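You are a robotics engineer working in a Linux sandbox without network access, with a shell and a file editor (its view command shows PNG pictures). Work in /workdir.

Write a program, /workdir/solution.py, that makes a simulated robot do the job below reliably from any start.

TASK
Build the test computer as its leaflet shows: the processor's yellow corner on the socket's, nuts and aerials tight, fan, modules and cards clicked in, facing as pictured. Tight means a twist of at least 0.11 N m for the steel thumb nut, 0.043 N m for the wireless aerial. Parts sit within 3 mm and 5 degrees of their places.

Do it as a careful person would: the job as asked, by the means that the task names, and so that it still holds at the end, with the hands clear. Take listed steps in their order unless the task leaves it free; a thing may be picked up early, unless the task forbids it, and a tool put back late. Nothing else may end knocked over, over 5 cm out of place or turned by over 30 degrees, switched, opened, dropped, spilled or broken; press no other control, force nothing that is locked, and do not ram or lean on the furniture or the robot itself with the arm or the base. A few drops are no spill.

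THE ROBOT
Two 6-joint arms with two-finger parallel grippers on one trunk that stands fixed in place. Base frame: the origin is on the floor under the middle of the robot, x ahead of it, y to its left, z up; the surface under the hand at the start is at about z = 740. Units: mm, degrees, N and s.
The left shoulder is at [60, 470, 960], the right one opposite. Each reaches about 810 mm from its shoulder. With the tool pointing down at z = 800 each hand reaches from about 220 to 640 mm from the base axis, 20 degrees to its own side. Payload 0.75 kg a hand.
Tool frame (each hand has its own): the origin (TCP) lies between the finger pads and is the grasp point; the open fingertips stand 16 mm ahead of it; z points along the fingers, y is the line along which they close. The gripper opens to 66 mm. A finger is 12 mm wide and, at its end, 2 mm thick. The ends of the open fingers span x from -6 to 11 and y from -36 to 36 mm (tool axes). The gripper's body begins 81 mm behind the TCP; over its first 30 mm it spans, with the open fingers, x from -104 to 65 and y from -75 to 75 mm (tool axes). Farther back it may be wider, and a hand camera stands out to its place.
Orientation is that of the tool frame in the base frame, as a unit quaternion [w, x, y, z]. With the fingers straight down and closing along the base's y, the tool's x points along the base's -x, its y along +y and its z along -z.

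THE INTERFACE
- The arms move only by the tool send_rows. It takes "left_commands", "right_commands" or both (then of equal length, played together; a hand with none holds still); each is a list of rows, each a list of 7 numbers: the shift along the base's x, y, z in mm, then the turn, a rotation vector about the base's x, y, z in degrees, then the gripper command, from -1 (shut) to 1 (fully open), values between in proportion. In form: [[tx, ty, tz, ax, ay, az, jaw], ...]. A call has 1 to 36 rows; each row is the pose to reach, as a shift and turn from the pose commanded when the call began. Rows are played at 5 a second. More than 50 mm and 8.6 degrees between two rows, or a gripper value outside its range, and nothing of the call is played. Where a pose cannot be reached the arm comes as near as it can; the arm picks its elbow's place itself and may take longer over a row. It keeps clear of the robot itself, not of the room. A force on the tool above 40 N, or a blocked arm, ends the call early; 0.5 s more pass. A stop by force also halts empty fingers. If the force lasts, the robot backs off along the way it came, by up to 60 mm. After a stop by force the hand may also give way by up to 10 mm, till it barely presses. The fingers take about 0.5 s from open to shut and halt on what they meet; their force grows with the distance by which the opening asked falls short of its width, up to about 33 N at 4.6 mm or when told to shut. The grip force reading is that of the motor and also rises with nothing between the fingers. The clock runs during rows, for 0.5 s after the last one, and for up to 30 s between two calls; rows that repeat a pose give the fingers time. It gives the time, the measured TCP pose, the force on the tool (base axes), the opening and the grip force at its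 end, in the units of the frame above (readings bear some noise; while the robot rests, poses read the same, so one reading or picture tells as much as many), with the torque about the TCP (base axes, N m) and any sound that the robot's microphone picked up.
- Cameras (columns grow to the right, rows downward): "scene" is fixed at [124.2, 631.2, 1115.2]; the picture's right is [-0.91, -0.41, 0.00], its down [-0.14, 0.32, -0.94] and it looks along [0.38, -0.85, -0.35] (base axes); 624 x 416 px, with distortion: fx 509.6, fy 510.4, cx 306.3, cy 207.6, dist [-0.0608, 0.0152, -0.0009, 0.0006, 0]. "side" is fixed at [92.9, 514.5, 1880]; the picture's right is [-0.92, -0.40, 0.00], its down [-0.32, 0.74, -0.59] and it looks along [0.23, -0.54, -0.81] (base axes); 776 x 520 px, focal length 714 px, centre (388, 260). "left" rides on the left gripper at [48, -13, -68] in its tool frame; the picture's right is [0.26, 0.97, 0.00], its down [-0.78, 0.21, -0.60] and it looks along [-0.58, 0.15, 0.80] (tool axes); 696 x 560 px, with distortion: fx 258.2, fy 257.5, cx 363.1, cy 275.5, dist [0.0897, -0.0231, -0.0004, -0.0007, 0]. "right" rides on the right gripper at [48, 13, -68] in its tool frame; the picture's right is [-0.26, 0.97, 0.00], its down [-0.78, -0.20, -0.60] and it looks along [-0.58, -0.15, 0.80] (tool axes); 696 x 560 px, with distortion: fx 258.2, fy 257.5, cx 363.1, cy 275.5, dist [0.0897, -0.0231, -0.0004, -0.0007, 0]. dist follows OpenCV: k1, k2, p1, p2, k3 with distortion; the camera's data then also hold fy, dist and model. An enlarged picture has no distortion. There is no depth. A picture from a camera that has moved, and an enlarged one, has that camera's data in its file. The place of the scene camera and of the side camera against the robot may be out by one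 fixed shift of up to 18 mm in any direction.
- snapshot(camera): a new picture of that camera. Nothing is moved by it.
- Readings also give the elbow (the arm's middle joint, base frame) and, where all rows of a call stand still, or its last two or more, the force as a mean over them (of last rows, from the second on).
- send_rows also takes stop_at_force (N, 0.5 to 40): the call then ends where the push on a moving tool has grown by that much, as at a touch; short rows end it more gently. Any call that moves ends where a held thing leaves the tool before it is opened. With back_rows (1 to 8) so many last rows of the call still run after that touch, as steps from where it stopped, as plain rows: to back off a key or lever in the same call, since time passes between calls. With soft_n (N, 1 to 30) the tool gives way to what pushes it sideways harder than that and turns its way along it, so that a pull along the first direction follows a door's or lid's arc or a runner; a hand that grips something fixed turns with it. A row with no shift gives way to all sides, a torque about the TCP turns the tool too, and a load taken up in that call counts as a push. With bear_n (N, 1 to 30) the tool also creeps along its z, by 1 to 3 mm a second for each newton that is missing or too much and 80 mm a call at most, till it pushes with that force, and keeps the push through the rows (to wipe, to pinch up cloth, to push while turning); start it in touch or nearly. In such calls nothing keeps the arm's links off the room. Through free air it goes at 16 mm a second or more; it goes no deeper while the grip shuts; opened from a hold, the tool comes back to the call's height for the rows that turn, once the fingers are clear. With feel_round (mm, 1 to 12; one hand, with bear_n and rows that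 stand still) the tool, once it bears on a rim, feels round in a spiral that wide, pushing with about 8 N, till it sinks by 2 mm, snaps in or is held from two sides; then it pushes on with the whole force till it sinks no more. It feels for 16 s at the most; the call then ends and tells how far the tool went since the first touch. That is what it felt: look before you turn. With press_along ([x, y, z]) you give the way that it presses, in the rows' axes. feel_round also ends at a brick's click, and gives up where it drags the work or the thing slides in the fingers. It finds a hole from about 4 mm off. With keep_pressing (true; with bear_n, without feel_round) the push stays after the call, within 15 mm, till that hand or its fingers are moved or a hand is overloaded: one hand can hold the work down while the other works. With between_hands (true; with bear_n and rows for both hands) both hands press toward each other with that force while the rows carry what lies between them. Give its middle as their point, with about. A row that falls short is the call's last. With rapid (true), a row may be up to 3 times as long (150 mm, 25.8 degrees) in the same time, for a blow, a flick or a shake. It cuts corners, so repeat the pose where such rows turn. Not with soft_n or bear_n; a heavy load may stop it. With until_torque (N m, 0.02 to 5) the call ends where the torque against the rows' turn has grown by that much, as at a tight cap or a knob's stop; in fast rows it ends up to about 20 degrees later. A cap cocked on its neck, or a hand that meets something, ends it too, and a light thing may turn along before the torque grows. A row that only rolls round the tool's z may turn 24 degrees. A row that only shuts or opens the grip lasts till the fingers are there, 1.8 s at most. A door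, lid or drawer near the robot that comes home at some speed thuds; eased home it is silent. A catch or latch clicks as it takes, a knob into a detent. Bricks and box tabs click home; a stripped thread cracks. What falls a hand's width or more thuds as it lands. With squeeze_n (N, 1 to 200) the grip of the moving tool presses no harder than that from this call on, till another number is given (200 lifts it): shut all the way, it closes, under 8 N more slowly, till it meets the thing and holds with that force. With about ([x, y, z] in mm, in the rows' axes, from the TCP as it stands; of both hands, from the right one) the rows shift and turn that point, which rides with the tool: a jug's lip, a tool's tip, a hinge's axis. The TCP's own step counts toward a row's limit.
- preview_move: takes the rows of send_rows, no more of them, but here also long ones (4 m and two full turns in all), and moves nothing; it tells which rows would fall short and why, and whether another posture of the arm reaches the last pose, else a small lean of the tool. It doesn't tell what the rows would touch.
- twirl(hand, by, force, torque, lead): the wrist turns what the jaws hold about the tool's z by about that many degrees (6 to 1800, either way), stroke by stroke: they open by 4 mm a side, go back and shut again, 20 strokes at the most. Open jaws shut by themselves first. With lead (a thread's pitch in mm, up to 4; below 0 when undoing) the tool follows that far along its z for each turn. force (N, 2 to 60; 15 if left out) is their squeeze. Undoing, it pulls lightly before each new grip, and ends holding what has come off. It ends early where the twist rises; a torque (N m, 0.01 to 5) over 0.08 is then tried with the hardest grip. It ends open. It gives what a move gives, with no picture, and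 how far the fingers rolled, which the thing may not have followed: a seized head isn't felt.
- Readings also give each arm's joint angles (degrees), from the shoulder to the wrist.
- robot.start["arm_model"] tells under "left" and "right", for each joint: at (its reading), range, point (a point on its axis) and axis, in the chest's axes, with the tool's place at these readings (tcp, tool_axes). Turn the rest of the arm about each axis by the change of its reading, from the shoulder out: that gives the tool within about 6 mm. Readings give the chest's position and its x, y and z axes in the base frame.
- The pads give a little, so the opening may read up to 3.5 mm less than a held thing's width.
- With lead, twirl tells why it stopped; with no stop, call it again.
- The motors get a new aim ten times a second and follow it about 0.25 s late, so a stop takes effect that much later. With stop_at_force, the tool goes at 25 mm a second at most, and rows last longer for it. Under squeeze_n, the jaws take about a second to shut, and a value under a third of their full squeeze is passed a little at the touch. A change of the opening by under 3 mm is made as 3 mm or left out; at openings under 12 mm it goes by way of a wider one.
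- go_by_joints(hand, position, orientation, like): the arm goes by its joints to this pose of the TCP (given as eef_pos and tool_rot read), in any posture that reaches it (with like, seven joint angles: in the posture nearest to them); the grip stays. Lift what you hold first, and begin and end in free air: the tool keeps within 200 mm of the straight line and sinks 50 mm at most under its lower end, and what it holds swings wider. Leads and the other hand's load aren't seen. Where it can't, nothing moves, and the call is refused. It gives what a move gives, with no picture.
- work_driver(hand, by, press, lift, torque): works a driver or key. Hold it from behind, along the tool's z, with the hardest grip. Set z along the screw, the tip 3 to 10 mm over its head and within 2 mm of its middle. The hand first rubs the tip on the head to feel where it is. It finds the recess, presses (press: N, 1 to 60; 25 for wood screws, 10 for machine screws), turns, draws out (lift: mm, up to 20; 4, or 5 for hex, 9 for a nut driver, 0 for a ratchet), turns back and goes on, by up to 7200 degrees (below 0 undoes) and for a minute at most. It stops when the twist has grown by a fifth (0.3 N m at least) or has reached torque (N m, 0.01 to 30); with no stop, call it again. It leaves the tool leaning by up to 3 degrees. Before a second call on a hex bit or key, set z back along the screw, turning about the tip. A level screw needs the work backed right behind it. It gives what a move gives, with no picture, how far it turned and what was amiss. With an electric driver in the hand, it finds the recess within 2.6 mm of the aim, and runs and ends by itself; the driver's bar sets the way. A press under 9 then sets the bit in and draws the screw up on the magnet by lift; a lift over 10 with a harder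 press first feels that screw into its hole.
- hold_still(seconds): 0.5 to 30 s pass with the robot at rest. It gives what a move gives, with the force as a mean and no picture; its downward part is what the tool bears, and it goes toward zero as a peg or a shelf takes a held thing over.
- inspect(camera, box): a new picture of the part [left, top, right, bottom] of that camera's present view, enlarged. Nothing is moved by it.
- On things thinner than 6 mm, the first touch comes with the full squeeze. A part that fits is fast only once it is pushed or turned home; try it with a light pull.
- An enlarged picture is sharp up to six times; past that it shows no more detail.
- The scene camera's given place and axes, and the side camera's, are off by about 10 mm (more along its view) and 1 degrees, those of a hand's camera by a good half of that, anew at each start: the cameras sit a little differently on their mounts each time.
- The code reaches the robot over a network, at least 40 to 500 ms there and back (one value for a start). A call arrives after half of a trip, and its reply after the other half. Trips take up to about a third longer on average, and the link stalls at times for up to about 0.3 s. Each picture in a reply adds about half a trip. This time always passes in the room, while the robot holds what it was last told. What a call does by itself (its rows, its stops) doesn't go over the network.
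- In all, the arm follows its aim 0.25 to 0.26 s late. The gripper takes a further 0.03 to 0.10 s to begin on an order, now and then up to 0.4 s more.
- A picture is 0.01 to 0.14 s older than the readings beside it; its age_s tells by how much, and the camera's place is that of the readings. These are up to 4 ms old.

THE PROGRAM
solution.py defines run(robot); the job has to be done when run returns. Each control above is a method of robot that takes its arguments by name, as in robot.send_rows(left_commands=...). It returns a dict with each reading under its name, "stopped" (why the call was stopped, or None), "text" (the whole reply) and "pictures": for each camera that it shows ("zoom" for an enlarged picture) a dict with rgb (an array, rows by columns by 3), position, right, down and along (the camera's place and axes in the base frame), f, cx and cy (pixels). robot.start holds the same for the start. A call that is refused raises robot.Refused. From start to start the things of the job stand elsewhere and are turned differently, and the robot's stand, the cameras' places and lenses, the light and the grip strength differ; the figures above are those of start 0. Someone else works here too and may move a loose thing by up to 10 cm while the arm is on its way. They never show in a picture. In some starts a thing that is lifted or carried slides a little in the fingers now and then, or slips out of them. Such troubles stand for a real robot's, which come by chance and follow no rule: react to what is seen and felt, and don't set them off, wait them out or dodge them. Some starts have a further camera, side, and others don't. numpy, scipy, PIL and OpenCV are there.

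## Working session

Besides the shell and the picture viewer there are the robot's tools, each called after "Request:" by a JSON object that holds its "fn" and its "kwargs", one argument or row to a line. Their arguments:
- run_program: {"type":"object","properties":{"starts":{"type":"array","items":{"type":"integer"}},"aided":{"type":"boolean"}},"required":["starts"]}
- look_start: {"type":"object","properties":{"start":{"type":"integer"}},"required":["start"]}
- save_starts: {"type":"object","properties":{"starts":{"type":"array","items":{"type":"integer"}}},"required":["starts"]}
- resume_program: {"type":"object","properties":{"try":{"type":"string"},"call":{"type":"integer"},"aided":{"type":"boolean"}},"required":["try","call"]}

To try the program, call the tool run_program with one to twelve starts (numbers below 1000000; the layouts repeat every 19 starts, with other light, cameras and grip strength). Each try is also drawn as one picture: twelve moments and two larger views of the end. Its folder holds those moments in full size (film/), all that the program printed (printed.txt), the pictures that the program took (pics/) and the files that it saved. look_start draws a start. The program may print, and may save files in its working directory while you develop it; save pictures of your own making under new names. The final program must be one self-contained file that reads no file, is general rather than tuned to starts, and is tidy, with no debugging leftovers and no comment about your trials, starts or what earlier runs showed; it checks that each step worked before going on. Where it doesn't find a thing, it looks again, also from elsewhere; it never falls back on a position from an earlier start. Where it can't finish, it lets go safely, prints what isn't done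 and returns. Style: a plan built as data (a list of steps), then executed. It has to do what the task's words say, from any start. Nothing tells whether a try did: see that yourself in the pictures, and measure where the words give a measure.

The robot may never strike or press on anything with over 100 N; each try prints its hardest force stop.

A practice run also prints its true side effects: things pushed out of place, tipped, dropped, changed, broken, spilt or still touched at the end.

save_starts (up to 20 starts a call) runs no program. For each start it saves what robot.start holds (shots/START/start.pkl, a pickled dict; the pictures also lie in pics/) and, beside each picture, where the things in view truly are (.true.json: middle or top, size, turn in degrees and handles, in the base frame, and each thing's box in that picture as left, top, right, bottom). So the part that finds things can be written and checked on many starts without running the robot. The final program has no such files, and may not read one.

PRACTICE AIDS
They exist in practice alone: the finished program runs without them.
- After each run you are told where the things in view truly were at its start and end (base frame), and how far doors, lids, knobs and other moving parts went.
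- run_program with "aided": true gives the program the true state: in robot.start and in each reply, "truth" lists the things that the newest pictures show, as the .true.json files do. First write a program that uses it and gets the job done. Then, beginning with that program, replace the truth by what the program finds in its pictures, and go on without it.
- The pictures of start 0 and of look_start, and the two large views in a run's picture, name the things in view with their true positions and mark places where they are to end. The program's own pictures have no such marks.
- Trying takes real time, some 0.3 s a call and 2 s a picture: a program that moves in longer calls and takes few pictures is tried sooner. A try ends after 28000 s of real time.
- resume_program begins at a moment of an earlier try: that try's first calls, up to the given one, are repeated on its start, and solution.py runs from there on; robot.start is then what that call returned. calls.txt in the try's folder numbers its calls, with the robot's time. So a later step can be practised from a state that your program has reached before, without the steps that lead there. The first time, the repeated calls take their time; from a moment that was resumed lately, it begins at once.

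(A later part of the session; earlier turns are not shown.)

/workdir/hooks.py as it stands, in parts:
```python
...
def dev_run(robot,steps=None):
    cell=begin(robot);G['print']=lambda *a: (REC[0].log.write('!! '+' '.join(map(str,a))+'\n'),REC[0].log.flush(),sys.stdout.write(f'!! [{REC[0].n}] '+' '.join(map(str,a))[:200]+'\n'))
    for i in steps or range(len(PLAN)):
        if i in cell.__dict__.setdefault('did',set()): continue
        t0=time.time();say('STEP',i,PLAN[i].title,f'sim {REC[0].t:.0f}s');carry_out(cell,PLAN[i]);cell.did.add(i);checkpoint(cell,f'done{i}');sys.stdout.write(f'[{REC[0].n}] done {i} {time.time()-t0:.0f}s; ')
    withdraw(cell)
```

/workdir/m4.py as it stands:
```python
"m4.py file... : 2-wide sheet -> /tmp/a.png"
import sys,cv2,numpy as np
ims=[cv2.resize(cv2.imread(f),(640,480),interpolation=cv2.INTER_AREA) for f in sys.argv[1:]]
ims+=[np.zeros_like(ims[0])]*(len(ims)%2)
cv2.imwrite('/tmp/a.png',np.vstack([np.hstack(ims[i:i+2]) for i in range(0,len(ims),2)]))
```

View /tmp/a.png

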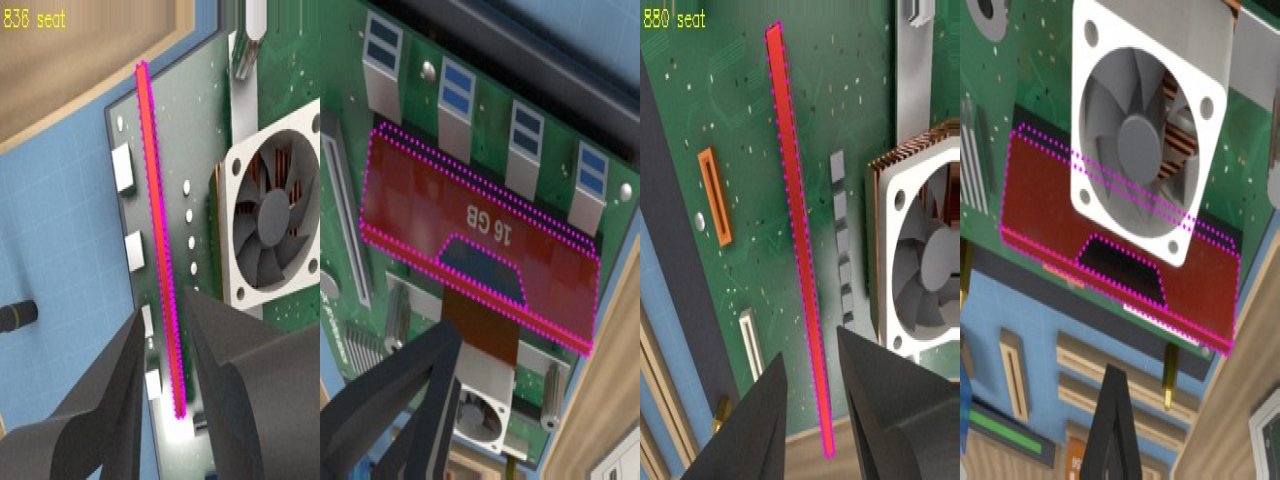

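```bash
cd /workdir; ./py m4.py runs/036_start0/pics/941_zoom.png runs/036_start0/pics/942_scene.png runs/036_start0/pics/944_left.png runs/036_start0/pics/945_right.png; sed -n 189,202p runs/033_start0/log.txt; sed -n 212,222p runs/033_start0/log.txt; cat src/d_fit.py; tail -3 runs/036_start0/calls.txt; sed -n 876,882p runs/033_start0/calls.txt
```

```text
[813]   plan memory stick right set in 0.0s 0.4
[813]   set_in right tilt 20.30000000000001
[820]   measure memory stick sup 0.61 gap 5.8 change [ 0.61 -0.62 -0.2  -0.77 -0.31  0.  ] doubt [0.1, 0.7]
[823]   land 3 calls [ 0.64 -0.52  0.28  0.04 -0.04 -0.03]
[824]     press 3 0N [ 1.52 -0.33  6.52] F [-0.51 -1.03  2.11]
[825]     press 3 0N [ 1.41 -0.43  6.02] F [-1.7  -2.47  3.19]
[826]     press 3 2N [ 1.51 -0.43  5.12] F [-3.79 -5.53  4.81]
[827]     press 4 4N [ 1.4  -0.43  5.02] F [-0.29 -1.15  7.06]
[828]     press 4 8N [-0.37 -0.48  3.6 ] F [ 0.41 -1.26 10.81]
[829]     press 4 12N [-0.87 -0.36  2.2 ] F [ 2.87 -0.27 15.63]
[830]    >> send_rows heard: snap
[830]     press 4 16N [-1.82 -0.26 -0.42] F [ 4.16 -0.02 19.03]
[831]     press 4 10N [-0.64 -0.31 -0.34] F [-5.8 -7.4  2.4]
[836]   seat memory stick 0.62 [-0.5  -1.09  0.01 -1.63 -0.06 -0.17]
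[859]   measure memory stick sup 0.66 gap 5.8 change [ 0.29  0.2   5.75 -2.55  1.38  1.09] doubt [0.1, 0.15]
[867]   land 8 calls [ 0.09  0.13  0.1  -0.01  0.05  0.12]
[868]     press 3 0N [0.51 0.   6.21] F [-0.43 -0.32  2.48]
[869]     press 3 0N [ 0.41 -0.08  5.81] F [-1.73 -1.37  4.07]
[870]     press 3 2N [ 0.59 -0.09  4.62] F [-1.73 -1.23  6.19]
[871]     press 4 4N [ 0.69 -0.09  4.52] F [-0.55 -0.32  8.75]
[872]     press 4 8N [ 0.3  -0.34  3.12] F [-2.64 -1.73 11.07]
[873]    >> send_rows heard: snap
[873]     press 4 12N [ 0.11 -0.34 -0.38] F [-1.7  -0.94 14.31]
[874]     press 4 7N [-0.08 -0.16 -0.38] F [-0.5  0.5  5.9]
[880]   seat memory stick 0.74 [-0.28 -0.83 -0.16 -1.23  0.    0.09]
from c_view import *


def trust(shift, angle):
    """Information matrix of a pose that is known to so many millimetres and degrees."""
    return np.diag(1 / np.r_[np.broadcast_to(shift, 3), np.broadcast_to(angle, 3)] ** 2.0)


def fit(shape, frame, views, spreads=(3, 2, 1.2, 0.7, 0.4), prior=None, others=()):
    """Moves a shape till its edges lie on those in the views; gives the pose and how well the edges support it.

    Each view may see the shape shifted by about its doubt, and by a hundredth of the distance along its line of sight.
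    """
    aim, belief = prior or (frame, trust(30, 30))
    rays = [0.01 * (frame[:3, 3] - view.camera[:3, 3]) for view in views]
    belief = block_diag(belief, *[np.linalg.inv(view.doubt ** 2 * np.eye(3) + np.outer(ray, ray))
                                  for view, ray in zip(views, rays)])
    support, slips = 0.0, np.zeros((len(views), 3))
    for spread in spreads:
        found = [Edges(view, shape, shifted(frame, slip), 2.5 * spread, others) for view, slip in zip(views, slips)]
        for _ in range(3 if any(edges.count for edges in found) else 0):
            information, pull, worths = belief.copy(), belief @ np.r_[offset(frame, aim), -slips.ravel()], []
            for index, edges in enumerate(found):
                if edges.count:
                    way, worth, slopes = edges.match(shifted(frame, slips[index]), spread)
                    noise = max(0.5, 0.35 * spread * edges.scale)
                    weight = edges.weights * worth / (noise ** 2 + way ** 2) * 0.3
                    slopes = np.c_[slopes, np.kron(np.eye(len(views))[index], slopes[:, :3])]
                    information += slopes.T @ (slopes * weight[:, None])
                    pull += slopes.T @ (weight * way)
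                    worths.append(worth)
            step = np.linalg.solve(information, pull)
            frame, slips = nudged(frame, step[:6]), slips + step[6:].reshape(-1, 3)
            support = np.concatenate(worths).mean()
    return frame, support
882 1660.2 s snapshot
883 1660.3 s snapshot
884 1660.5 s snapshot
876 1655.0 s send_rows
877 1655.0 s snapshot
878 1655.3 s inspect
879 1655.5 s snapshot
880 1655.7 s inspect
881 1658.8 s send_rows
882 1658.9 s snapshot
```

View /tmp/a.png

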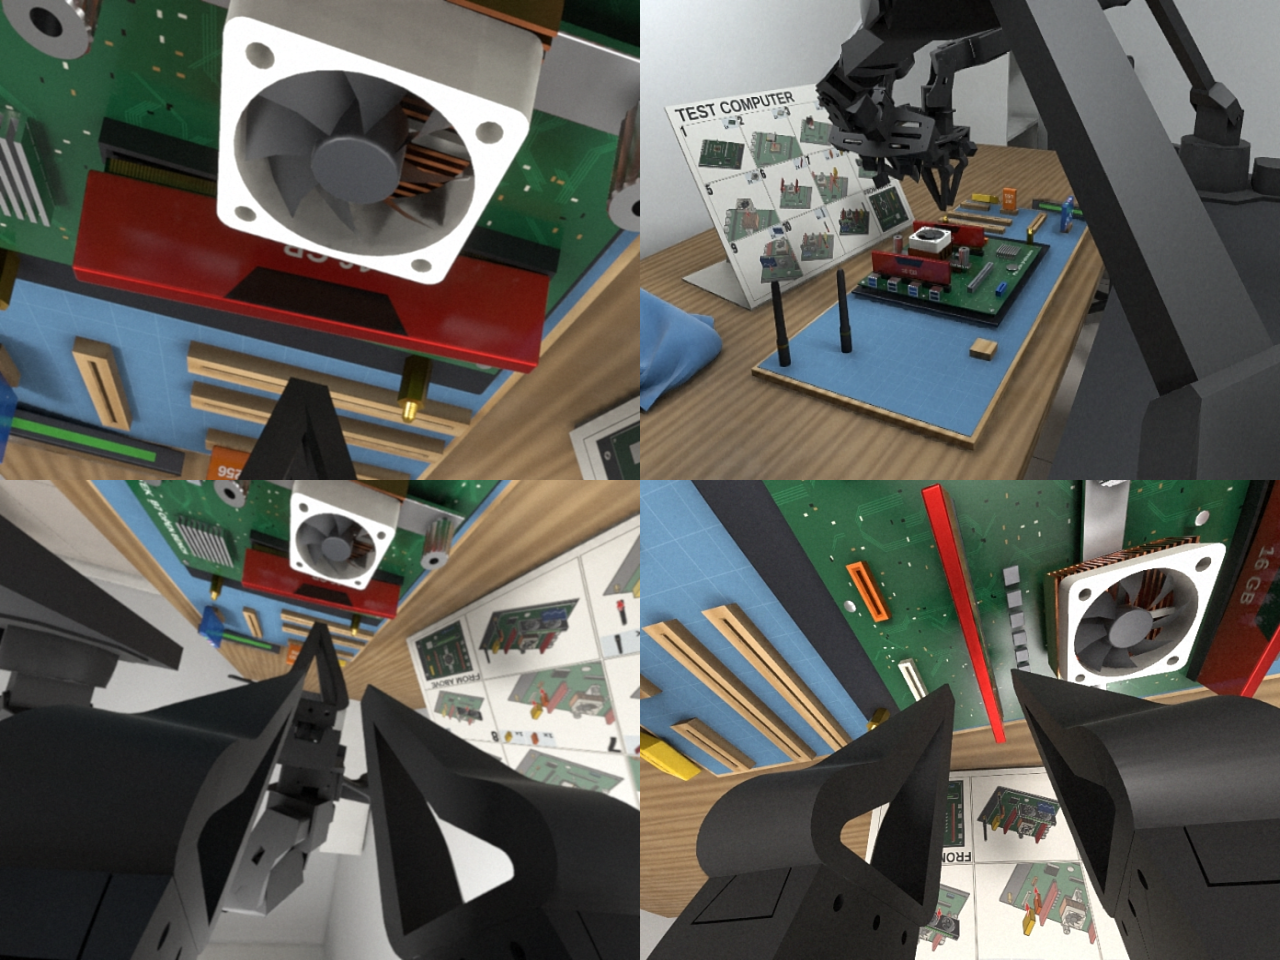

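```bash
cd /workdir; ls runs/033_start0/pics | wc -l; ls runs/033_start0/pics | sort -n | grep png | awk -F_ '$1>930 && $1<950' | tr '\n' ' '; ls runs/035_start0/pics | sort -n| head -5; cat runs/036_start0/pics/941_zoom.json; echo; cat runs/033_start0/pics/941_zoom.json; sed -n 826,832p runs/033_start0/calls.txt;  sed -n 826,832p runs/036_start0/calls.txt;  sed -n 826,832p runs/035_start0/calls.txt; ./py m4.py runs/036_start0/pics/941_zoom.png runs/033_start0/pics/941_zoom.png runs/035_start0/pics/941_zoom.png
```

```text
566
935_right.png 936_zoom.png 937_left.png 938_zoom.png 940_right.png 941_zoom.png 943_right.png 944_zoom.png 947_right.png 948_zoom.png 940_zoom.json
940_zoom.png
942_right.json
942_right.png
943_zoom.json
{"position": [472.2, 53.0, 930.6], "right": [0.9503, 0.1786, -0.2551], "down": [0.2662, -0.0405, 0.963], "along": [0.1617, -0.9831, -0.086], "f": 803.4, "cx": 378.9, "cy": 782.0, "age_s": 0.04}
{"position": [466.1, -372.1, 967.3], "right": [-0.2367, 0.9485, -0.2104], "down": [0.8749, 0.3022, 0.3783], "along": [0.4225, -0.0945, -0.9014], "f": 1481.0, "cx": 270.0, "cy": 1193.8, "age_s": 0.04}826 1582.7 s send_rows
827 1584.1 s send_rows
828 1585.5 s send_rows
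829 1586.9 s send_rows
830 1588.3 s send_rows
831 1589.7 s send_rows
832 1591.0 s send_rows
826 1582.7 s send_rows
827 1584.1 s send_rows
828 1585.5 s send_rows
829 1586.9 s send_rows
830 1588.3 s send_rows
831 1589.7 s send_rows
832 1591.0 s send_rows
826 1587.0 s send_rows
827 1588.4 s send_rows
828 1589.8 s send_rows
829 1591.3 s send_rows
830 1592.7 s send_rows
831 1594.1 s send_rows
832 1595.3 s send_rows[ WARN:0@0.048] global loadsave.cpp:275 findDecoder imread_('runs/035_start0/pics/941_zoom.png'): can't open/read file: check file path/integrity
Traceback (most recent call last):
  File "/workdir/m4.py", line 3, in <module>
    ims=[cv2.resize(cv2.imread(f),(640,480),interpolation=cv2.INTER_AREA) for f in sys.argv[1:]]
         ~~~~~~~~~~^^^^^^^^^^^^^^^^^^^^^^^^^^^^^^^^^^^^^^^^^^^^^^^^^^^^^^
cv2.error: OpenCV(4.12.0) /io/opencv/modules/imgproc/src/resize.cpp:4208: error: (-215:Assertion failed) !ssize.empty() in function 'resize'
```

```bash
cd /workdir; cat runs/033_start0/pics/938_zoom.json; echo; cat runs/035_start0/pics/940_zoom.json; echo; for r in 033 034 035 036; do sed -n '1p;100p;400p;700p;790p;830p;873p;880p' runs/${r}_start0/calls.txt | tr '\n' ';'; echo; done; head -3 runs/034_start0/log.txt runs/035_start0/log.txt; ./py m4.py runs/033_start0/pics/938_zoom.png runs/035_start0/pics/940_zoom.png
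```

```text
{"position": [472.6, 52.2, 932.5], "right": [0.9533, 0.1649, -0.253], "down": [0.2631, -0.0417, 0.9639], "along": [0.1484, -0.9855, -0.0831], "f": 803.4, "cx": 378.9, "cy": 782.0, "age_s": 0.021}
{"position": [472.3, 53.0, 930.4], "right": [0.9504, 0.1783, -0.2549], "down": [0.2659, -0.0405, 0.9631], "along": [0.1614, -0.9832, -0.0859], "f": 803.4, "cx": 378.9, "cy": 782.0, "age_s": 0.04}
1 0.8 s go_by_joints;100 215.1 s snapshot;400 766.6 s send_rows;700 1351.0 s send_rows;790 1517.2 s send_rows;830 1588.3 s send_rows;873 1650.1 s send_rows;880 1655.7 s inspect;
1 0.8 s go_by_joints;100 215.1 s snapshot;
1 0.8 s go_by_joints;100 215.1 s snapshot;400 766.7 s send_rows;700 1352.6 s send_rows;790 1520.6 s send_rows;830 1592.7 s send_rows;873 1654.2 s send_rows;880 1659.8 s inspect;
1 0.8 s go_by_joints;100 215.1 s snapshot;400 766.6 s send_rows;700 1351.0 s send_rows;790 1517.2 s send_rows;830 1588.3 s send_rows;873 1650.1 s send_rows;880 1659.8 s inspect;
==> runs/035_start0/log.txt <==
[880] resumed; joint mismatch [np.float64(0.65), np.float64(0.15)]
[880] STEP 7 orange module clicked in sim 0s
[886]   find orange module 0.39 [  10.14 -294.82   37.16] tilt 0.3 moved 0.4 1 twins [0.39 0.29]head: cannot open 'runs/034_start0/log.txt' for reading: No such file or directory
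```

View /tmp/a.png

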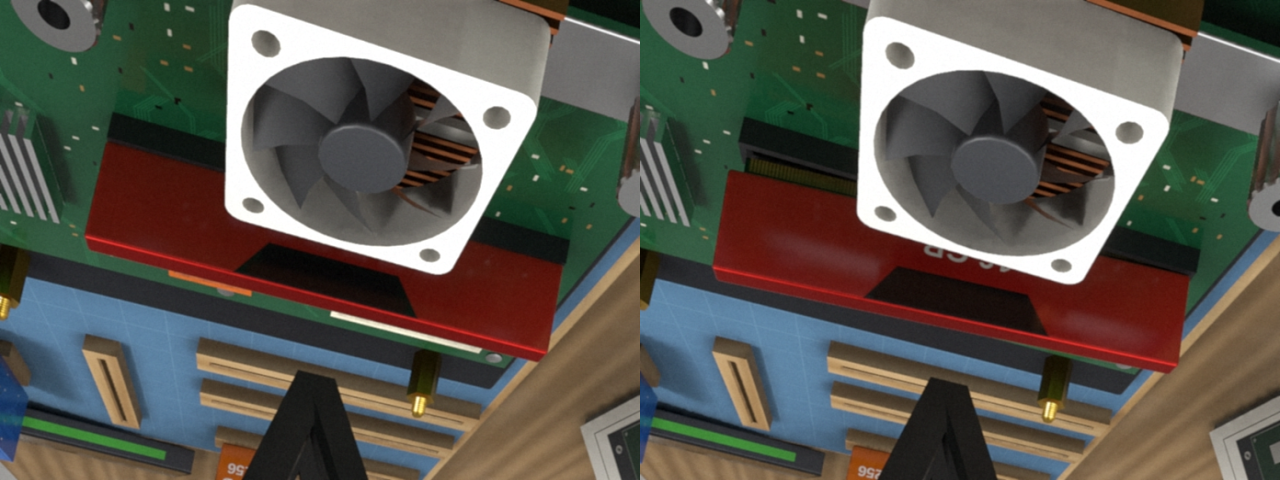

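```bash
cd /workdir
cat src/m_grips.py src/n_scene.py src/o_plan.py
```

```text
from l_survey import *


# ---------------------------------------------------------------- ways to hold the parts

PAD = np.array([(x, 0, z) for z in (15.7, 14, 11, 7, 3) for x in (-1, 2, 5, 8)], float)
PAD_WEIGHTS = np.repeat([3, 3, 2, 1, 1], 4) / 40


def needed_room(balls):
    """How far each ball of a hand has to stay from things, in its tool frame."""
    return 0.3 + 0.04 * (TIP - balls[:, 2])


class Grips:
    """The ways to hold a kind of part: the tool's pose in the part's frame, the width, and how poor each grip is."""

    def __init__(self, kind, pinches, alike, weight, centre):
        self.kind, self.weight, self.centre = kind, weight, np.array(centre, float)
        self.alike = np.array([pose(rotation=rz(angle)) for angle in range(0, 360, alike)])
        rows = [row for pinch in pinches for row in self._pinches(*pinch)]
        self.frames, self.widths, self.flaws, self.pushes = (np.array(column) for column in zip(*rows))

    def _pinches(self, solid, axis, spots, depths, flaw, pushes):
        """Grips across an axis of a solid, the fingertips so deep past each spot; pushes: how far off its middle."""
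        middle, half = solid[:3], solid[3:6]
        closing, width = np.eye(3)[axis], 2 * half[axis]
        face = np.where(closing, 99, half if not solid[6] else [3.6, 3.6, half[2]])
        balls = hand_balls(0, width + 6)
        balls, tips = balls[balls[:, 2] < -12], grid((-1.4, 8.4), (-width / 2 - 1, width / 2 + 1), (TIP,))
        for spot, depth, angle, side in itertools.product(spots, depths, range(0, 360, 10), (-1, 1)):
            along = turn(angle * closing) @ np.roll(closing, 1)
            axes = np.stack([np.cross(side * closing, along), side * closing, along], 1)
            frame = pose(np.insert(spot, axis, middle[axis]), axes) @ pose((-3.5, 0, depth - TIP))
            pad = carry(frame, PAD)
            cover = PAD_WEIGHTS * (np.abs(pad - middle) < face + 0.3).all(1)
            if cover.sum() < (0.3 if min(face) > 3.2 else 0.15):
                continue
            touch = cover @ pad / cover.sum()
            if (depth_in(self.kind.shape.solids, carry(frame, balls[:, :3])).min(1) < balls[:, 3] + 1).any():
                continue
            if depth_in(self.kind.shape.solids, carry(frame, tips)).min() < 0.4:
                continue
            lever = norm(np.cross(touch - self.centre, closing))
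            yield (frame, width, flaw + 3 * (1 - cover.sum()) ** 2 + 0.06 * self.weight * lever,
                   abs(touch[0]) <= pushes and along[2] < 0.2)

    def only(self, some):
        fewer = copy.copy(self)
        fewer.frames, fewer.widths, fewer.flaws, fewer.pushes = (
            column[some] for column in (self.frames, self.widths, self.flaws, self.pushes))
        return fewer

    def with_taken(self, frame, width):
        """These grips and, last, one that is already taken and cannot be chosen anew."""
        more = self.only(np.r_[:len(self.frames), np.argmin(norm((self.frames - frame)[:, :3] * [30, 30, 30, 1], axis=(1, 2)))])
        more.frames[-1], more.widths[-1], more.flaws[-1] = frame, width, np.inf
        return more

    def shun(self, frame):
        """Makes the grips that are like one that has failed cost more."""
        unlike = norm((self.alike[:, None] @ self.frames - frame)[..., :3, :] * [15, 15, 15, 1], axis=(2, 3)).min(0)
        self.flaws = self.flaws + 4 * np.exp(-(unlike / 9) ** 2)

    def taken(self, some):
        return np.broadcast_to(np.isinf(self.flaws), some.shape)[some]


def grid(*axes):
    return np.array(list(itertools.product(*axes)), float)


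def card_grips(kind, alike, weight, places, others=()):
    body = kind.shape.solids[0]
    top = kind.shape.high[2]
    faces = (body, 1, grid(places, (top - 10, top - 20)), (6,), 0, max(0.3 * body[3], 10))
    return Grips(kind, [faces, *others], alike, weight, body[:3])


def all_grips():
    def body(kind, index=0):
        return kind.shape.solids[index]
    whole_memory = box(0, 0, 126, 5, 0, 36)[0]
    return {grips.kind: grips for grips in (
        Grips(PROCESSOR, [(body(PROCESSOR), axis, [(0, 4)], (-2.5, -1.6, -0.7, 0.2, 1.1), 0, 99) for axis in (0, 1)],
              360, 0.2, (0, 0, 3)),
        Grips(SINK, [(body(SINK), 1, grid((-12, 0, 12), (9, 15)), (5,), 0, 99),
                     (body(SINK), 0, grid((-12, 0, 12), (15,)), (5,), 1, 99)], 180, 2.5, (0, 0, 9)),
        Grips(NUT, [(body(NUT), 1, grid((0,), (10, 14, 18)), (3, 6), 0, 99),
                    (box(0, 0, 11, 11, 0, 23.7)[0], 2, grid((0,), (0,)), (3,), 2, 99)], 15, 0.3, (0, 0, 13)),
        Grips(FAN, [(body(FAN), 1, grid((-12, 0, 12), (8,)), (3, 5.5), 0, 99)], 90, 0.4, (0, 0, 7)),
        Grips(AERIAL, [(body(AERIAL), 1, grid((0,), (50, 70, 90)), (7,), 0.5, 99),
                       (box(0, 0, 14, 14, 0, 34)[0] + np.eye(7)[6], 1, grid((0,), (14, 26)), (7,), 0, 99)],
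              15, 0.2, (0, 0, 45)),
        card_grips(MEMORY, 180, 0.3, (-56, -38, -18, 0, 18, 38, 56),
                   [(whole_memory, 2, grid((-45, -22, 0, 22, 45), (0,)), (2.5,), 2, -1)]),
        card_grips(YELLOW, 180, 0.3, (-16, 0, 16), [(body(YELLOW), 0, grid((0,), (16, 24, 32)), (2, 5), 0.5, 99),
                                                    (box(0, 0, 49, 14, 0, 40)[0], 2, grid((0,), (0,)), (3,), 2, -1)]),
        card_grips(ORANGE, 180, 0.2, (-5, 0, 5), [(body(ORANGE), 0, grid((0,), (20, 29, 38)), (1.5, 3.5), 0.5, 99),
                                                  (box(0, 0, 22, 9, 0, 46)[0], 2, grid((0,), (0,)), (2.5,), 2, -1)]),
        card_grips(GRAPHICS, 360, 1.5, (-60, -40, -20, 0, 20, 40, 60),
                   [(body(GRAPHICS), 2, grid((-64, -52, 52, 64), (0,)), (4, 7), 1, -1)]),
        card_grips(SOUND, 360, 0.3, (-24, -10, 0, 10, 24), [(box(0, 0, 70, 9, 6, 50)[0], 2, grid((-24, 24), (0,)), (3,), 1, -1)]))}


def reach_costs(arm, place, grips, rise):
    """Tool poses for all grips on a part at a place, and how awkward each is for an arm, whatever is in the way.

    The arm also has to reach each pose raised by rise.
    """
    tools = place @ grips.alike[:, None] @ grips.frames
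    costs = np.full(tools.shape[:2], np.inf)
    some = tools[..., 2, 2] < 0.1
    margin = np.minimum(arm.margin(tools[some]), arm.margin(pose((0, 0, rise)) @ tools[some])) + 1.2 * grips.taken(some)
    costs[some] = np.where(margin > 1.5, 3 * np.exp(-np.abs(margin) / 5) + 2.5 * (1 + tools[some][:, 2, 2]), np.inf)
    return costs, tools


def hold_costs(cell, arm, part, place, grips, rise=20):
    """For each grip, how awkward it is for an arm on a part at a place, with the best tool pose and opening for it."""
    reach, tools = reach_costs(arm, place, grips, rise)
    costs, gaps = np.full(reach.shape, np.inf), np.zeros(reach.shape)
    hopeful = np.isfinite(reach)
    hopeful[hopeful] = cell.room(carry_balls(tools[hopeful], BODY_BALLS), [part]).min(1) > 0
    for spare, price in ((20, 0), (11, 0.7), (6, 2)):
        for width in np.unique(grips.widths):
            some = hopeful & (grips.widths == width) & (costs > price + 1)
            if not some.any():
                continue
            gap = min(width + spare, OPEN)
            balls = np.vstack([hand_balls(arm.sign, gap), hand_balls(arm.sign, width)[:2 * len(FINGER_BALLS)]])
            slack = (cell.room(carry_balls(tools[some], balls), [part]) - needed_room(balls)).min(1) + grips.taken(some)
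            cost = np.where(slack > -2.5, price + 3 * np.exp(-np.maximum(slack, -3) / 2) + 12 * (slack < 0), np.inf)
            gaps[some] = np.where(cost < costs[some], gap, gaps[some])
            costs[some] = np.minimum(costs[some], cost)
    costs += reach
    best = costs.argmin(0), np.arange(len(grips.frames))
    return costs[best], tools[best], gaps[best]
from m_grips import *


# ---------------------------------------------------------------- keeping track of the parts

SURE = 0.3
LEAFLET = Shape([box(0, 0, 1, 420, 0, 297)], spacing=10)


def find_leaflet(views):
    """The leaflet and the room behind it; all the room in which it may lean, if it does not show."""
    lean = pose((-96.4, 0, 5.2), ry(30))
    outline = carry(pose((290, 10, 0)) @ lean, LEAFLET.edges[:, 0])
    views = sorted(views, key=lambda view: -view.shows(view.project(outline)).sum())[:6]
    frames = np.array([pose((x, y, 0), rz(yaw)) @ lean
                       for x, y, yaw in grid(range(235, 350, 5), range(-50, 80, 6), np.arange(-15, 16, 1.5))])
    scores = Search(views, [], []).edge_score(LEAFLET, frames, views, 60)
    frame, support = max((fit(LEAFLET, frame, views, (4, 2.5, 1.5), (frame, trust((10, 10, 1), (0.5, 0.5, 3))))
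                          for frame in frames[np.argsort(-scores)[:4]]), key=lambda found: found[1])
    if support < 0.45:
        return Thing("leaflet", leaflet_shape(), np.eye(4), veil=0.6)
    return Thing("leaflet", Shape([box(47, 0, 100, 426, -10, 300)], spacing=30), frame, veil=0.4)


def search_in(cell, views, without=(), *stretch):
    """A search in some views, in which all things but some are known."""
    known = [thing for thing in cell.things if thing.frame is not None and thing not in (UNSEEN, *without)]
    return Search(views, [(thing.shape, thing.frame) for thing in known],
                  [(FLOOR, np.eye(4), 0.6)] + [(thing.shape, thing.frame, thing.veil) for thing in known], *stretch)


def take_stock(cell):
    """Looks round and finds all the parts."""
    views = look_round(cell)
    cell.things = [Thing("mainboard", MAINBOARD, np.eye(4), veil=0.4, fitted=True),
                   Thing("tray", TRAY, np.eye(4), veil=1),
                   Thing("deck", DECK, cell.arms[0].base, veil=1), find_leaflet(views)]
    search, doubtful = search_in(cell, views), []
    for kind in KINDS:
        sureness, frame = search.find(kind)
        cell.things.append(Thing(kind.name, kind.shape, frame, kind))
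        if frame is not None:
            search.take(kind.shape, frame)
        if sureness < SURE:
            doubtful.append(cell.things[-1])
    for part in doubtful:
        with watchful(cell):
            locate(cell, part)


@contextlib.contextmanager
def watchful(cell):
    """Keeps the hands above anything that may lie on the table unseen."""
    cell.things.append(UNSEEN)
    try:
        yield
    finally:
        cell.things.remove(UNSEEN)


def visible_share(cell, arm, eyes, points, part):
    """For each eye, the share of some points that neither the things nor the other arm hide."""
    rays = unit(eyes[:, None] - points)
    steps = np.r_[6:40:6, 45:130:14, 150:260:25][:, None]
    probes = np.insert(points[:, None] + steps * rays[:, :, None], 3, 0, axis=-1)
    free = cell.room(probes, [part, UNSEEN]).min(-1) > 0
    return (free & (ball_gap(probes, cell.arm_balls(cell.other(arm), False)) > 1)).mean(1)


def vantage(cell, arms, part, points, eyes=(), steep=0.0):
    """Takes a hand to where its camera sees some points of a part well, and from another side than some eyes do."""
    target, options = points.mean(0), []
    for arm in arms:
        frames = np.concatenate([viewpoints(cell, arm, target, distance, (0, 18, 35, 50), room=14).reshape(-1, 4, 4)
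                                 for distance in (190, 240, 300, 370)])
        if len(frames):
            frames = frames[ball_gap(carry_balls(frames, coarse_hand(OPEN)), cell.arm_balls(cell.other(arm))) > 25]
        if not len(frames):
            continue
        cameras = (frames @ arm.eye)[:, :3, 3]
        sides = unit(cameras - target)
        novelty = np.minimum(cdist(sides, unit(np.array(eyes) - target)).min(1), 1) if len(eyes) else 0
        worth = novelty + steep * sides[:, 2] - 0.003 * norm(cameras - target, axis=1) - 0.0003 * effort(arm, frames)
        worth -= 0.5 * np.exp(-arm.margin(frames) / 6)
        if part.holder:
            worth += np.minimum(specks_in_sight(frames @ arm.eye), 50) / 60
        some = np.argsort(-worth)[:260]
        worth = worth[some] + 2.5 * visible_share(cell, arm, cameras[some], points, part)
        options += [(worth[index], arm, frames[some[index]]) for index in np.argsort(-worth)[:24:4]]
    for _, arm, frame in sorted(options, key=lambda option: -option[0]):
        way = cell.route(arm, arm.read_for(frame))
        if way is not None:
            cell.follow(arm, way)
            return arm
    return None


def close_view(cell, arm, points):
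    return cell.zoom(cell.look(arm), points)


def examine(cell, part, arms):
    """Looks at a lying part from several sides, and fits it there or nearby; gives how sure that is."""
    views, sureness = [], 0
    for count in range(1, 5):
        points = carry(part.frame, part.shape.points[pick_some(8, len(part.shape.points))])
        eyes = [view.camera[:3, 3] for view in views]
        arm = (vantage(cell, arms[:1], part, points, eyes, 0.2 if views else 2)
               or vantage(cell, arms[1:], part, points, eyes, 0.2 if views else 2))
        if arm is None:
            break
        views.append(close_view(cell, arm, part.middle + 1.25 * (carry(part.frame, part.shape.corners) - part.middle)))
        if count >= (3 if part.kind is NUT else 2):
            search = search_in(cell, views, [part], part.middle[:2] - 130, part.middle[:2] + 130)
            sureness, frame = search.find(part.kind, [part.frame])
            moved = frame is not None and norm(carry(frame, part.shape.middle) - part.middle) > 0.5 * part.shape.radius
            if sureness > 0.6 * SURE:
                part.frame = frame
            if moved or sureness > SURE or sureness < 0.6 * SURE:
                return 0.99 * SURE * (sureness > 0.6 * SURE) if moved else sureness
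    return sureness


def seek(cell, part):
    """Looks over the whole table for a part whose place is not known."""
    part.frame, views = None, []
    with watchful(cell):
        for arm in cell.arms:
            cell.go(cell.other(arm), cell.other(arm).rest)
            views += survey(cell, arm, [(x, -y * arm.sign) for x, y in SPOTS + [(0, 70)]])
    part.frame = search_in(cell, views).find(part.kind)[1]


def locate(cell, part):
    """Makes sure where a lying part is."""
    for attempt in range(5):
        if part.frame is None:
            seek(cell, part)
        if part.frame is not None:
            sureness = examine(cell, part, sorted(cell.arms, key=lambda arm: norm(arm.shoulder - part.middle)))
            if sureness > SURE * (1 - 0.1 * attempt):
                return
            if sureness < 0.6 * SURE:
                part.frame = None
    raise Setback(f"the {part.name} is not to be found")
from n_scene import *


# ---------------------------------------------------------------- choosing the grips that bring a part to its place

PUT_DOWN, HAND_OVER = 7.0, 6.0      # what a change of grip costs


def free_map(cell, without):
    """How far each 5 mm square of the table lies from things and from edges."""
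    free = np.zeros((181, 91), np.uint8)
    free[5:-5, 5:-13] = 1
    for thing in cell.things:
        if thing.frame is None or thing in without or thing.name in ("deck", "leaflet"):
            continue
        for solid in thing.shape.solids:
            corners = carry(thing.frame, solid[:3] + solid[3:6] * grid((-1, 1), (-1, 1), (-1, 1)))
            outline = cv2.convexHull(map_cells(corners).astype(np.int32))
            if corners[:, 2].max() > MAT + 1 or thing.kind:
                cv2.fillConvexPoly(free, outline, 0)
            cv2.polylines(free, [outline], True, 0, 1 + int(max(corners[:, 2].max() - 60, 0) / 6))
    return 5 * cv2.distanceTransform(free, cv2.DIST_L2, 3)


def map_cells(points):
    return np.clip((points[..., :2] + [225, 450]) / 5 + 0.5, 0, [90, 180]).astype(int)


def stations(cell, part, without):
    """Poses in which a part can be put down for a while, within reach of both arms or near one of them."""
    shape, free = part.shape, free_map(cell, without)
    spots = grid(range(-190, 160, 10), range(-420, 421, 10), (0,))
    spots[:, 2] = MAT * (depth_in(TRAY.solids[:1], spots)[:, 0] < 0)
    distances = np.array([norm((spots - arm.shoulder)[:, :2], axis=1) for arm in cell.arms])
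    strains = np.vstack([np.maximum(np.abs(distances - 440) - 40, 0), np.maximum(distances.max(0) - 520, 0)])
    places = [holder for holder in part.kind.holders if not any(
        thing.frame is not None and thing not in without and thing.kind
        and ball_gap(carry_balls(holder, shape.balls), carry_balls(thing.frame, thing.shape.balls)) < 0 for thing in cell.things)]
    for up in part.kind.stands:
        height = np.abs(up) @ (shape.high - shape.middle)
        for yaw in [0] if up in UP and part.kind.round else range(0, 360, 30):
            lying = pose((0, 0, height), rz(yaw) @ turn(90 * np.cross(up, UP[0]))) @ pose(-shape.middle)
            columns, rows = np.moveaxis(map_cells(spots[:, None] + carry(lying, shape.feet[:, :3])), -1, 0)
            room = free[rows, columns].min(1)
            worth = np.where(room > 7, np.minimum(room, 40) - 0.3 * strains, -np.inf)
            places += [shifted(lying, spots[index]) for index in set(worth.argmax(1)) if room[index] > 7]
    return places


def pair_costs(grips):
    """What it costs for two hands to hold a part by each two grips, and the turn of the second that does best."""
    hands = np.array([carry_balls(frame, coarse_hand(width + 10)) for frame, width in zip(grips.frames, grips.widths)])
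    turns = grips.alike[::3] if grips.kind.round else grips.alike[:1]
    costs = np.full((len(turns), len(hands), len(hands)), np.inf)
    for cost, turning in zip(costs, turns):
        others = carry_balls(turning, hands.reshape(-1, 4))
        for row, hand, frame in zip(cost, hands, grips.frames):
            room = (cdist(hand[:, :3], others[:, :3]) - hand[:, 3:] - others[:, 3]).min(0).reshape(len(hands), -1).min(1)
            alike = (turning @ grips.frames)[:, :3, 2] @ frame[:3, 2]
            row[:] = np.where((room > 3) & (alike < 0.6), HAND_OVER + 8 * np.exp(-np.abs(room) / 6) + alike ** 2, np.inf)
    return costs.min(0), turns[costs.argmin(0)]


def meeting(cell, part, frames, widths):
    """A low pose of a part at which the left and the right hand can hold it by a grip each, or None."""
    backed = [frame @ np.array([pose((0, 0, -back)) for back in (0, 15, 30, 50)]) for frame in frames]
    hands = [hand_balls(arm.sign, min(width + 10, OPEN)) for arm, width in zip(cell.arms, widths)]
    if min(ball_gap(carry_balls(backed[one], hands[one]), carry_balls(frames[1 - one], hands[1 - one])).min()
           for one in (0, 1)) < 5.5:
        return None
    left, right = frames[0][:3, 2], frames[1][:3, 2]
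    across = unit(right - left)
    below = unit(left + right + 0.01 * frames[0][:3, 0] - across * (across @ (0.01 * frames[0][:3, 0])))
    upright = inverse(pose((frames[0][:3, 3] + frames[1][:3, 3]) / 2, np.c_[np.cross(below, across), across, -below]))
    middle = (cell.arms[0].shoulder + cell.arms[1].shoulder) / 2
    places = np.array([pose((middle[0] + x, middle[1] + y, z), rz(heading) @ rx(lean) @ ry(-tip)) @ upright
                       for x, y, z, heading, lean, tip in grid((260, 330, 400), (-60, 0, 60), range(90, 260, 30), (-25, 0, 25),
                                                               (-25, 0, 25), (-30, 0, 30, 60, 90))])
    margin = np.min([arm.margin(places @ tool) for arm, tools in zip(cell.arms, backed) for tool in tools[::3]], 0)
    worth = np.minimum(margin, 20) - 0.15 * (places @ inverse(upright))[:, 2, 3]
    places = places[margin > 4][np.argsort(-worth[margin > 4])]
    balls = np.vstack([carry_balls(frame, coarse_hand(width + 10)) for frame, width in zip(frames, widths)]
                      + [part.shape.balls[::3]])
    free = cell.room(carry_balls(places, balls), [part]).min(1) > 22 if len(places) else np.zeros(0, bool)
    return places[free.argmax()] if free.any() else None


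class Transfer:
    """The cheapest chain of grips that takes a part to a goal; without a goal, to any free spot."""

    def __init__(self, cell, part, goal, pushed=False):
        self.cell, self.part, self.goal = cell, part, goal
        self.grips = cell.grips[part.kind]
        if part.holder:
            self.grips = self.grips.with_taken(inverse(part.holder.in_hand), part.holder.width)
        self.start, self.end = np.full((2, 2, len(self.grips.frames)), np.inf)
        if part.holder:
            self.start[cell.arms.index(part.holder), -1] = 0
        else:
            self.start = self.costs_at(part.frame) + self.grips.flaws
        if goal is not None:
            self.end = self.costs_at(goal) + np.where(pushed & ~self.grips.pushes, 2 * HAND_OVER, 0)
        if part.holder and part.holder.hold_failed:
            self.end[:, -1] += 4 * PUT_DOWN

    def costs_at(self, place):
        return np.array([hold_costs(self.cell, arm, self.part, place, self.grips)[0] for arm in self.cell.arms])

    def keep_some_grips(self):
        """Goes on with the grips that suit the start or the end best, and an even share of the others."""
        count = len(self.grips.frames)
        some = set(pick_some(130, count)) | {count - 1}
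        for costs in (*self.start, *(self.end + self.grips.flaws)):
            order = np.argsort(costs)[:np.isfinite(costs).sum()]
            some |= set(order[:25]) | set(order[pick_some(45, len(order))])
        some = sorted(some)
        self.grips, self.start, self.end = self.grips.only(some), self.start[:, some], self.end[:, some]

    def chain(self, tables, pairs):
        """The cheapest way as a cost and a list of (side, grip, what follows, where or to which grip)."""
        values = [self.end if self.goal is not None else tables.min(0, initial=np.inf)]
        for _ in range(3):
            anew = values[-1] + self.grips.flaws
            waiting = PUT_DOWN + (tables + anew).min((1, 2), initial=np.inf)
            values.append(np.min([values[0], (tables + waiting[:, None, None]).min(0, initial=np.inf),
                                  (pairs + anew[::-1, None]).min(2)], 0))
        side, grip = np.unravel_index((self.start + values[-1]).argmin(), self.start.shape)
        cost, links = self.start[side, grip] + values[-1][side, grip], []
        while np.isfinite(cost) and values[-1][side, grip] < values[0][side, grip]:
            value, anew = values.pop()[side, grip], values[-1] + self.grips.flaws
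            takers = pairs[grip] + anew[1 - side]
            if takers.min() <= value + 1e-6:
                links.append((side, grip, "hand over", takers.argmin()))
                side, grip = 1 - side, takers.argmin()
            else:
                totals = tables[:, side, grip, None, None] + tables + anew
                station, *taker = np.unravel_index(totals.argmin(), totals.shape)
                links.append((side, grip, "put down", station))
                side, grip = taker
        last = ("set in", None) if self.goal is not None else ("put down", tables[:, side, grip].argmin() if len(tables) else 0)
        return cost, links + [(side, grip, *last)]

    def solve(self):
        """The first grip, what follows on it, and for that the place, or the other hand's grip and the meeting."""
        cell, part = self.cell, self.part
        direct = self.start + self.end
        if direct.min() < min(self.start.min() + (self.end + self.grips.flaws).min() + HAND_OVER, 1e9) + 3 * bool(part.holder):
            side, grip = np.unravel_index(direct.argmin(), direct.shape)
            return cell.arms[side], self.grips.only([grip]), "set in", self.goal
        if not np.isfinite(self.start).any() or not (self.goal is None or np.isfinite(self.end).any()):
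            raise NoRoom(f"there is no room to hold the {part.name}")
        self.keep_some_grips()
        places = stations(cell, part, [part] * (self.goal is not None or part.holder is not None))
        tables = np.array([[rough_costs(arm, place, self.grips) for arm in cell.arms] for place in places])
        tables = tables.reshape(-1, *self.start.shape)
        (pairs, turns), checked, meetings = pair_costs(self.grips), set(), {}
        for _ in range(80):
            cost, links = self.chain(tables, pairs)
            if not np.isfinite(cost):
                break
            sound = True
            for side, grip, action, detail in links:
                if action == "put down" and detail not in checked:
                    checked.add(detail)
                    tables[detail], sound = self.costs_at(places[detail]), False
                if action == "hand over":
                    frames = [self.grips.frames[grip], turns[grip, detail] @ self.grips.frames[detail]]
                    order = slice(None, None, 1 - 2 * side)
                    place = meeting(cell, part, frames[order], self.grips.widths[[grip, detail]][order])
                    meetings[grip, detail] = frames[1], self.grips.widths[detail], place
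                    if place is None:
                        pairs[grip, detail], sound = np.inf, False
            if sound:
                side, grip, action, detail = links[0]
                self.links = cost, links
                target = self.goal if action == "set in" else places[detail] if action == "put down" else meetings[grip, detail]
                return cell.arms[side], self.grips.only([grip]), action, target
        raise NoRoom(f"no chain of grips takes the {part.name} to its place")


def rough_costs(arm, place, grips):
    """The least that each grip may cost on a part that lies free at a place."""
    costs, tools = reach_costs(arm, place, grips, 20)
    level = carry(place, grips.kind.shape.feet[:, :3])[:, 2].min()
    some = np.isfinite(costs)
    balls = carry_balls(tools[some], np.vstack([BODY_BALLS, [(56, 0, -86, 22)]]))
    costs[some] += np.where((balls[..., 2] - balls[..., 3]).min(1) > level + 4, 0.7, np.inf)
    return costs.min(0)
```

```bash
cd /workdir; cat src/l_survey.py; cat edit.py; grep -h "measure" runs/033*/log.txt runs/035*/log.txt | awk '{for(i=1;i<=NF;i++) if($i=="sup") printf "%s:%s ", $3, $(i+1)}'
```

```text
from k_cell import *


# ---------------------------------------------------------------- the first look round

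SPOTS = [(150, 40), (130, 210), (130, 370), (0, 300), (-130, 370), (-130, 220), (-160, 50)]
UNSEEN = Thing("unseen things", Shape([box(0, 0, 600, 1000, 0, 115)], spacing=100), np.eye(4), veil=1)


def leaflet_shape():
    """The room behind the tray in which the leaflet leans."""
    return Shape([box(290 + 0.35 * low, 0, 240 - 0.7 * low, 480, low, low + 27) for low in range(0, 270, 27)], spacing=60)


def viewpoints(cell, arm, target, distance, steepness=(0, 15, 30, 45), rolls=(-60, -30, 0, 30, 60), room=15):
    """Tool poses, within reach and clear of everything, from which a point shows ahead of the fingers."""
    directions = [rz(heading) @ ry(-tilt) @ [0, 0, -1.0] for tilt in steepness
                  for heading in (range(0, 360, 30) if tilt else [0])]
    ahead = pose(-(arm.eye[:3, 3] + distance * unit([-0.12, 0, 1])))
    frames = np.array([pose(target, facing(direction, roll + 30 * arm.sign)) @ ahead
                       for direction in directions for roll in rolls])
    frames = frames[arm.margin(frames) > 2]
    if len(frames):
        frames = frames[cell.room(carry_balls(frames, cell.load_balls(arm))).min(1) > room]
    return frames


def effort(arm, frames):
    """About how far an arm has to go to each pose."""
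    return norm((arm.true_joints(frames) - arm.read) * [10, 10, 8, 4, 4, 3], axis=-1)


def find_mainboard(cell, arm):
    """Finds the mainboard for one arm, and its camera's place on the gripper."""
    pictures = [cell.robot.start["pictures"][arm.side]]
    for x, y, height in ((330, 110, 270), (390, 40, 300), (300, 220, 330), (420, 160, 330), (270, 30, 260)):
        on_table = arm.base @ pose((x, -y * arm.sign, TABLE + height), facing(rz(25 * arm.sign) @ ry(-28) @ [0, 0, -1], 0))
        if arm.margin(on_table) < 0:
            continue
        cell.travel(arm, on_table)
        pictures.append(cell.robot.snapshot(camera=arm.side)["pictures"][arm.side])
        arm.eye, support = eye_in_tool(pictures[-3:], arm.mount, arm.gap)
        view = cell.view_of(arm, pictures[-1])
        patch_found = green_patch(view, PCB)
        if support < 0.4 or patch_found is None:
            continue
        middle, angle = patch_found
        for quarter in (0, 90, -90, 180):
            board = pose((*middle, 0), rz(angle + quarter)) @ pose((0, -15, 0))
            guess = cell.view_of(arm, pictures[-1])
            guess.camera = inverse(board) @ view.camera
            found = board_by_specks(guess, 30, 3, tries=250)
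            if found and found[1] >= 14:
                arm.rough_base = inverse(board) @ arm.rough_base
                arm.learn(guess.read, found[0], found[2])
                return
    raise Setback(f"the {arm.side} hand does not see the mainboard")


def calibrate(cell, arm):
    """Looks at the mainboard from several sides, to learn the arm's errors."""
    views, seen = [], [arm.read]
    for index, (x, y) in enumerate(((-40, 40), (30, 0), (-40, -30), (0, 70), (-50, 10), (20, 50), (-20, -20)) * 2):
        if len(arm.sightings) >= 7:
            break
        frames = viewpoints(cell, arm, (x, 15 - y * arm.sign, PCB), (230, 270)[index % 2], (0, 20, 38), room=25)
        if not len(frames):
            continue
        novelty = cdist(arm.true_joints(frames) * [3, 2, 1.5, 1, 1, 0.7], np.array(seen) * [3, 2, 1.5, 1, 1, 0.7]).min(1)
        cell.travel(arm, frames[np.argmax(np.minimum(novelty, 45 + 12 * len(seen)) - 0.05 * effort(arm, frames))])
        seen.append(arm.read)
        views.append(cell.look(arm, (14, 2) if len(arm.sightings) < 3 else (5, 0.7)))
    if len(arm.sightings) < 4:
        raise Setback(f"the {arm.side} hand sees too little of the mainboard")
    arm.eye = refine_eye([view.picture for view in views], arm.eye, arm.gap)
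    return views


def refine_eye(pictures, eye, gap):
    frame, _ = fit(Fingers(gap), np.eye(4), [View(picture, eye) for picture in pictures], (0.3, 0.15),
                      (np.eye(4), trust(2, 0.5)))
    return inverse(frame) @ eye


def survey(cell, arm, spots):
    """Pictures of some spots of the table."""
    views = []
    for x, y in spots:
        for distance in (290, 340, 400):
            frames = viewpoints(cell, arm, (x, y, MAT), distance, (0, 12, 24, 36), room=25)
            if len(frames):
                cell.travel(arm, frames[np.argmin(effort(arm, frames) + 900 * frames[:, 2, 2])])
                views.append(cell.look(arm))
                break
    return views


def look_round(cell):
    """Finds the mainboard with both hands and takes pictures of all the table around it."""
    for arm in cell.arms:
        cell.go(arm, arm.rest)
    views = []
    for arm in cell.arms:
        find_mainboard(cell, arm)
        other = cell.other(arm)
        if not other.sightings:
            other.rough_base = arm.base
        cell.things = [UNSEEN, Thing("leaflet", leaflet_shape(), np.eye(4)), Thing("deck", DECK, arm.base)]
        views += calibrate(cell, arm)
        views += survey(cell, arm, [(x, -y * arm.sign) for x, y in SPOTS])
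        cell.go(arm, arm.rest)
    for view in views:
        view.arm.local = np.eye(4)
        if not view.anchored:
            view.camera = view.arm.tool_at(view.read) @ view.arm.eye
    for arm in cell.arms:
        arm.mat = mat_colour([view for view in views if view.arm is arm])
    for view in views:
        view.mat = view.arm.mat
    return views
def sub(p,*pairs):
    p='/workdir/src/'+p;s=open(p).read()
    for a,b in pairs:
        assert s.count(a)==1,(p,s.count(a),a);s=s.replace(a,b)
    open(p,'w').write(s)
def between(p,a,b,new):
    "replace from the start of a up to (not including) b; b None = end"
    p='/workdir/src/'+p;s=open(p).read();assert s.count(a)==1,(s.count(a),a);i=s.index(a);j=s.index(b,i+1) if b else len(s)
    open(p,'w').write(s[:i]+new+s[j:])
processor:0.74 processor:0.66 heat:0.51 heat:0.51 thumb:0.59 thumb:0.64 thumb:0.65 thumb:0.65 thumb:0.63 thumb:0.69 thumb:0.55 thumb:0.54 thumb:0.61 thumb:0.75 thumb:0.66 fan:0.84 fan:0.84 memory:0.68 memory:0.61 memory:0.43 memory:0.66 orange:0.56 orange:0.64 orange:0.60 processor:0.64 processor:0.56 heat:0.54 heat:0.55 thumb:0.66 thumb:0.64 thumb:0.71 thumb:0.58 orange:0.65 orange:0.66 orange:0.67 yellow:0.73 yellow:0.63 yellow:0.65 
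```

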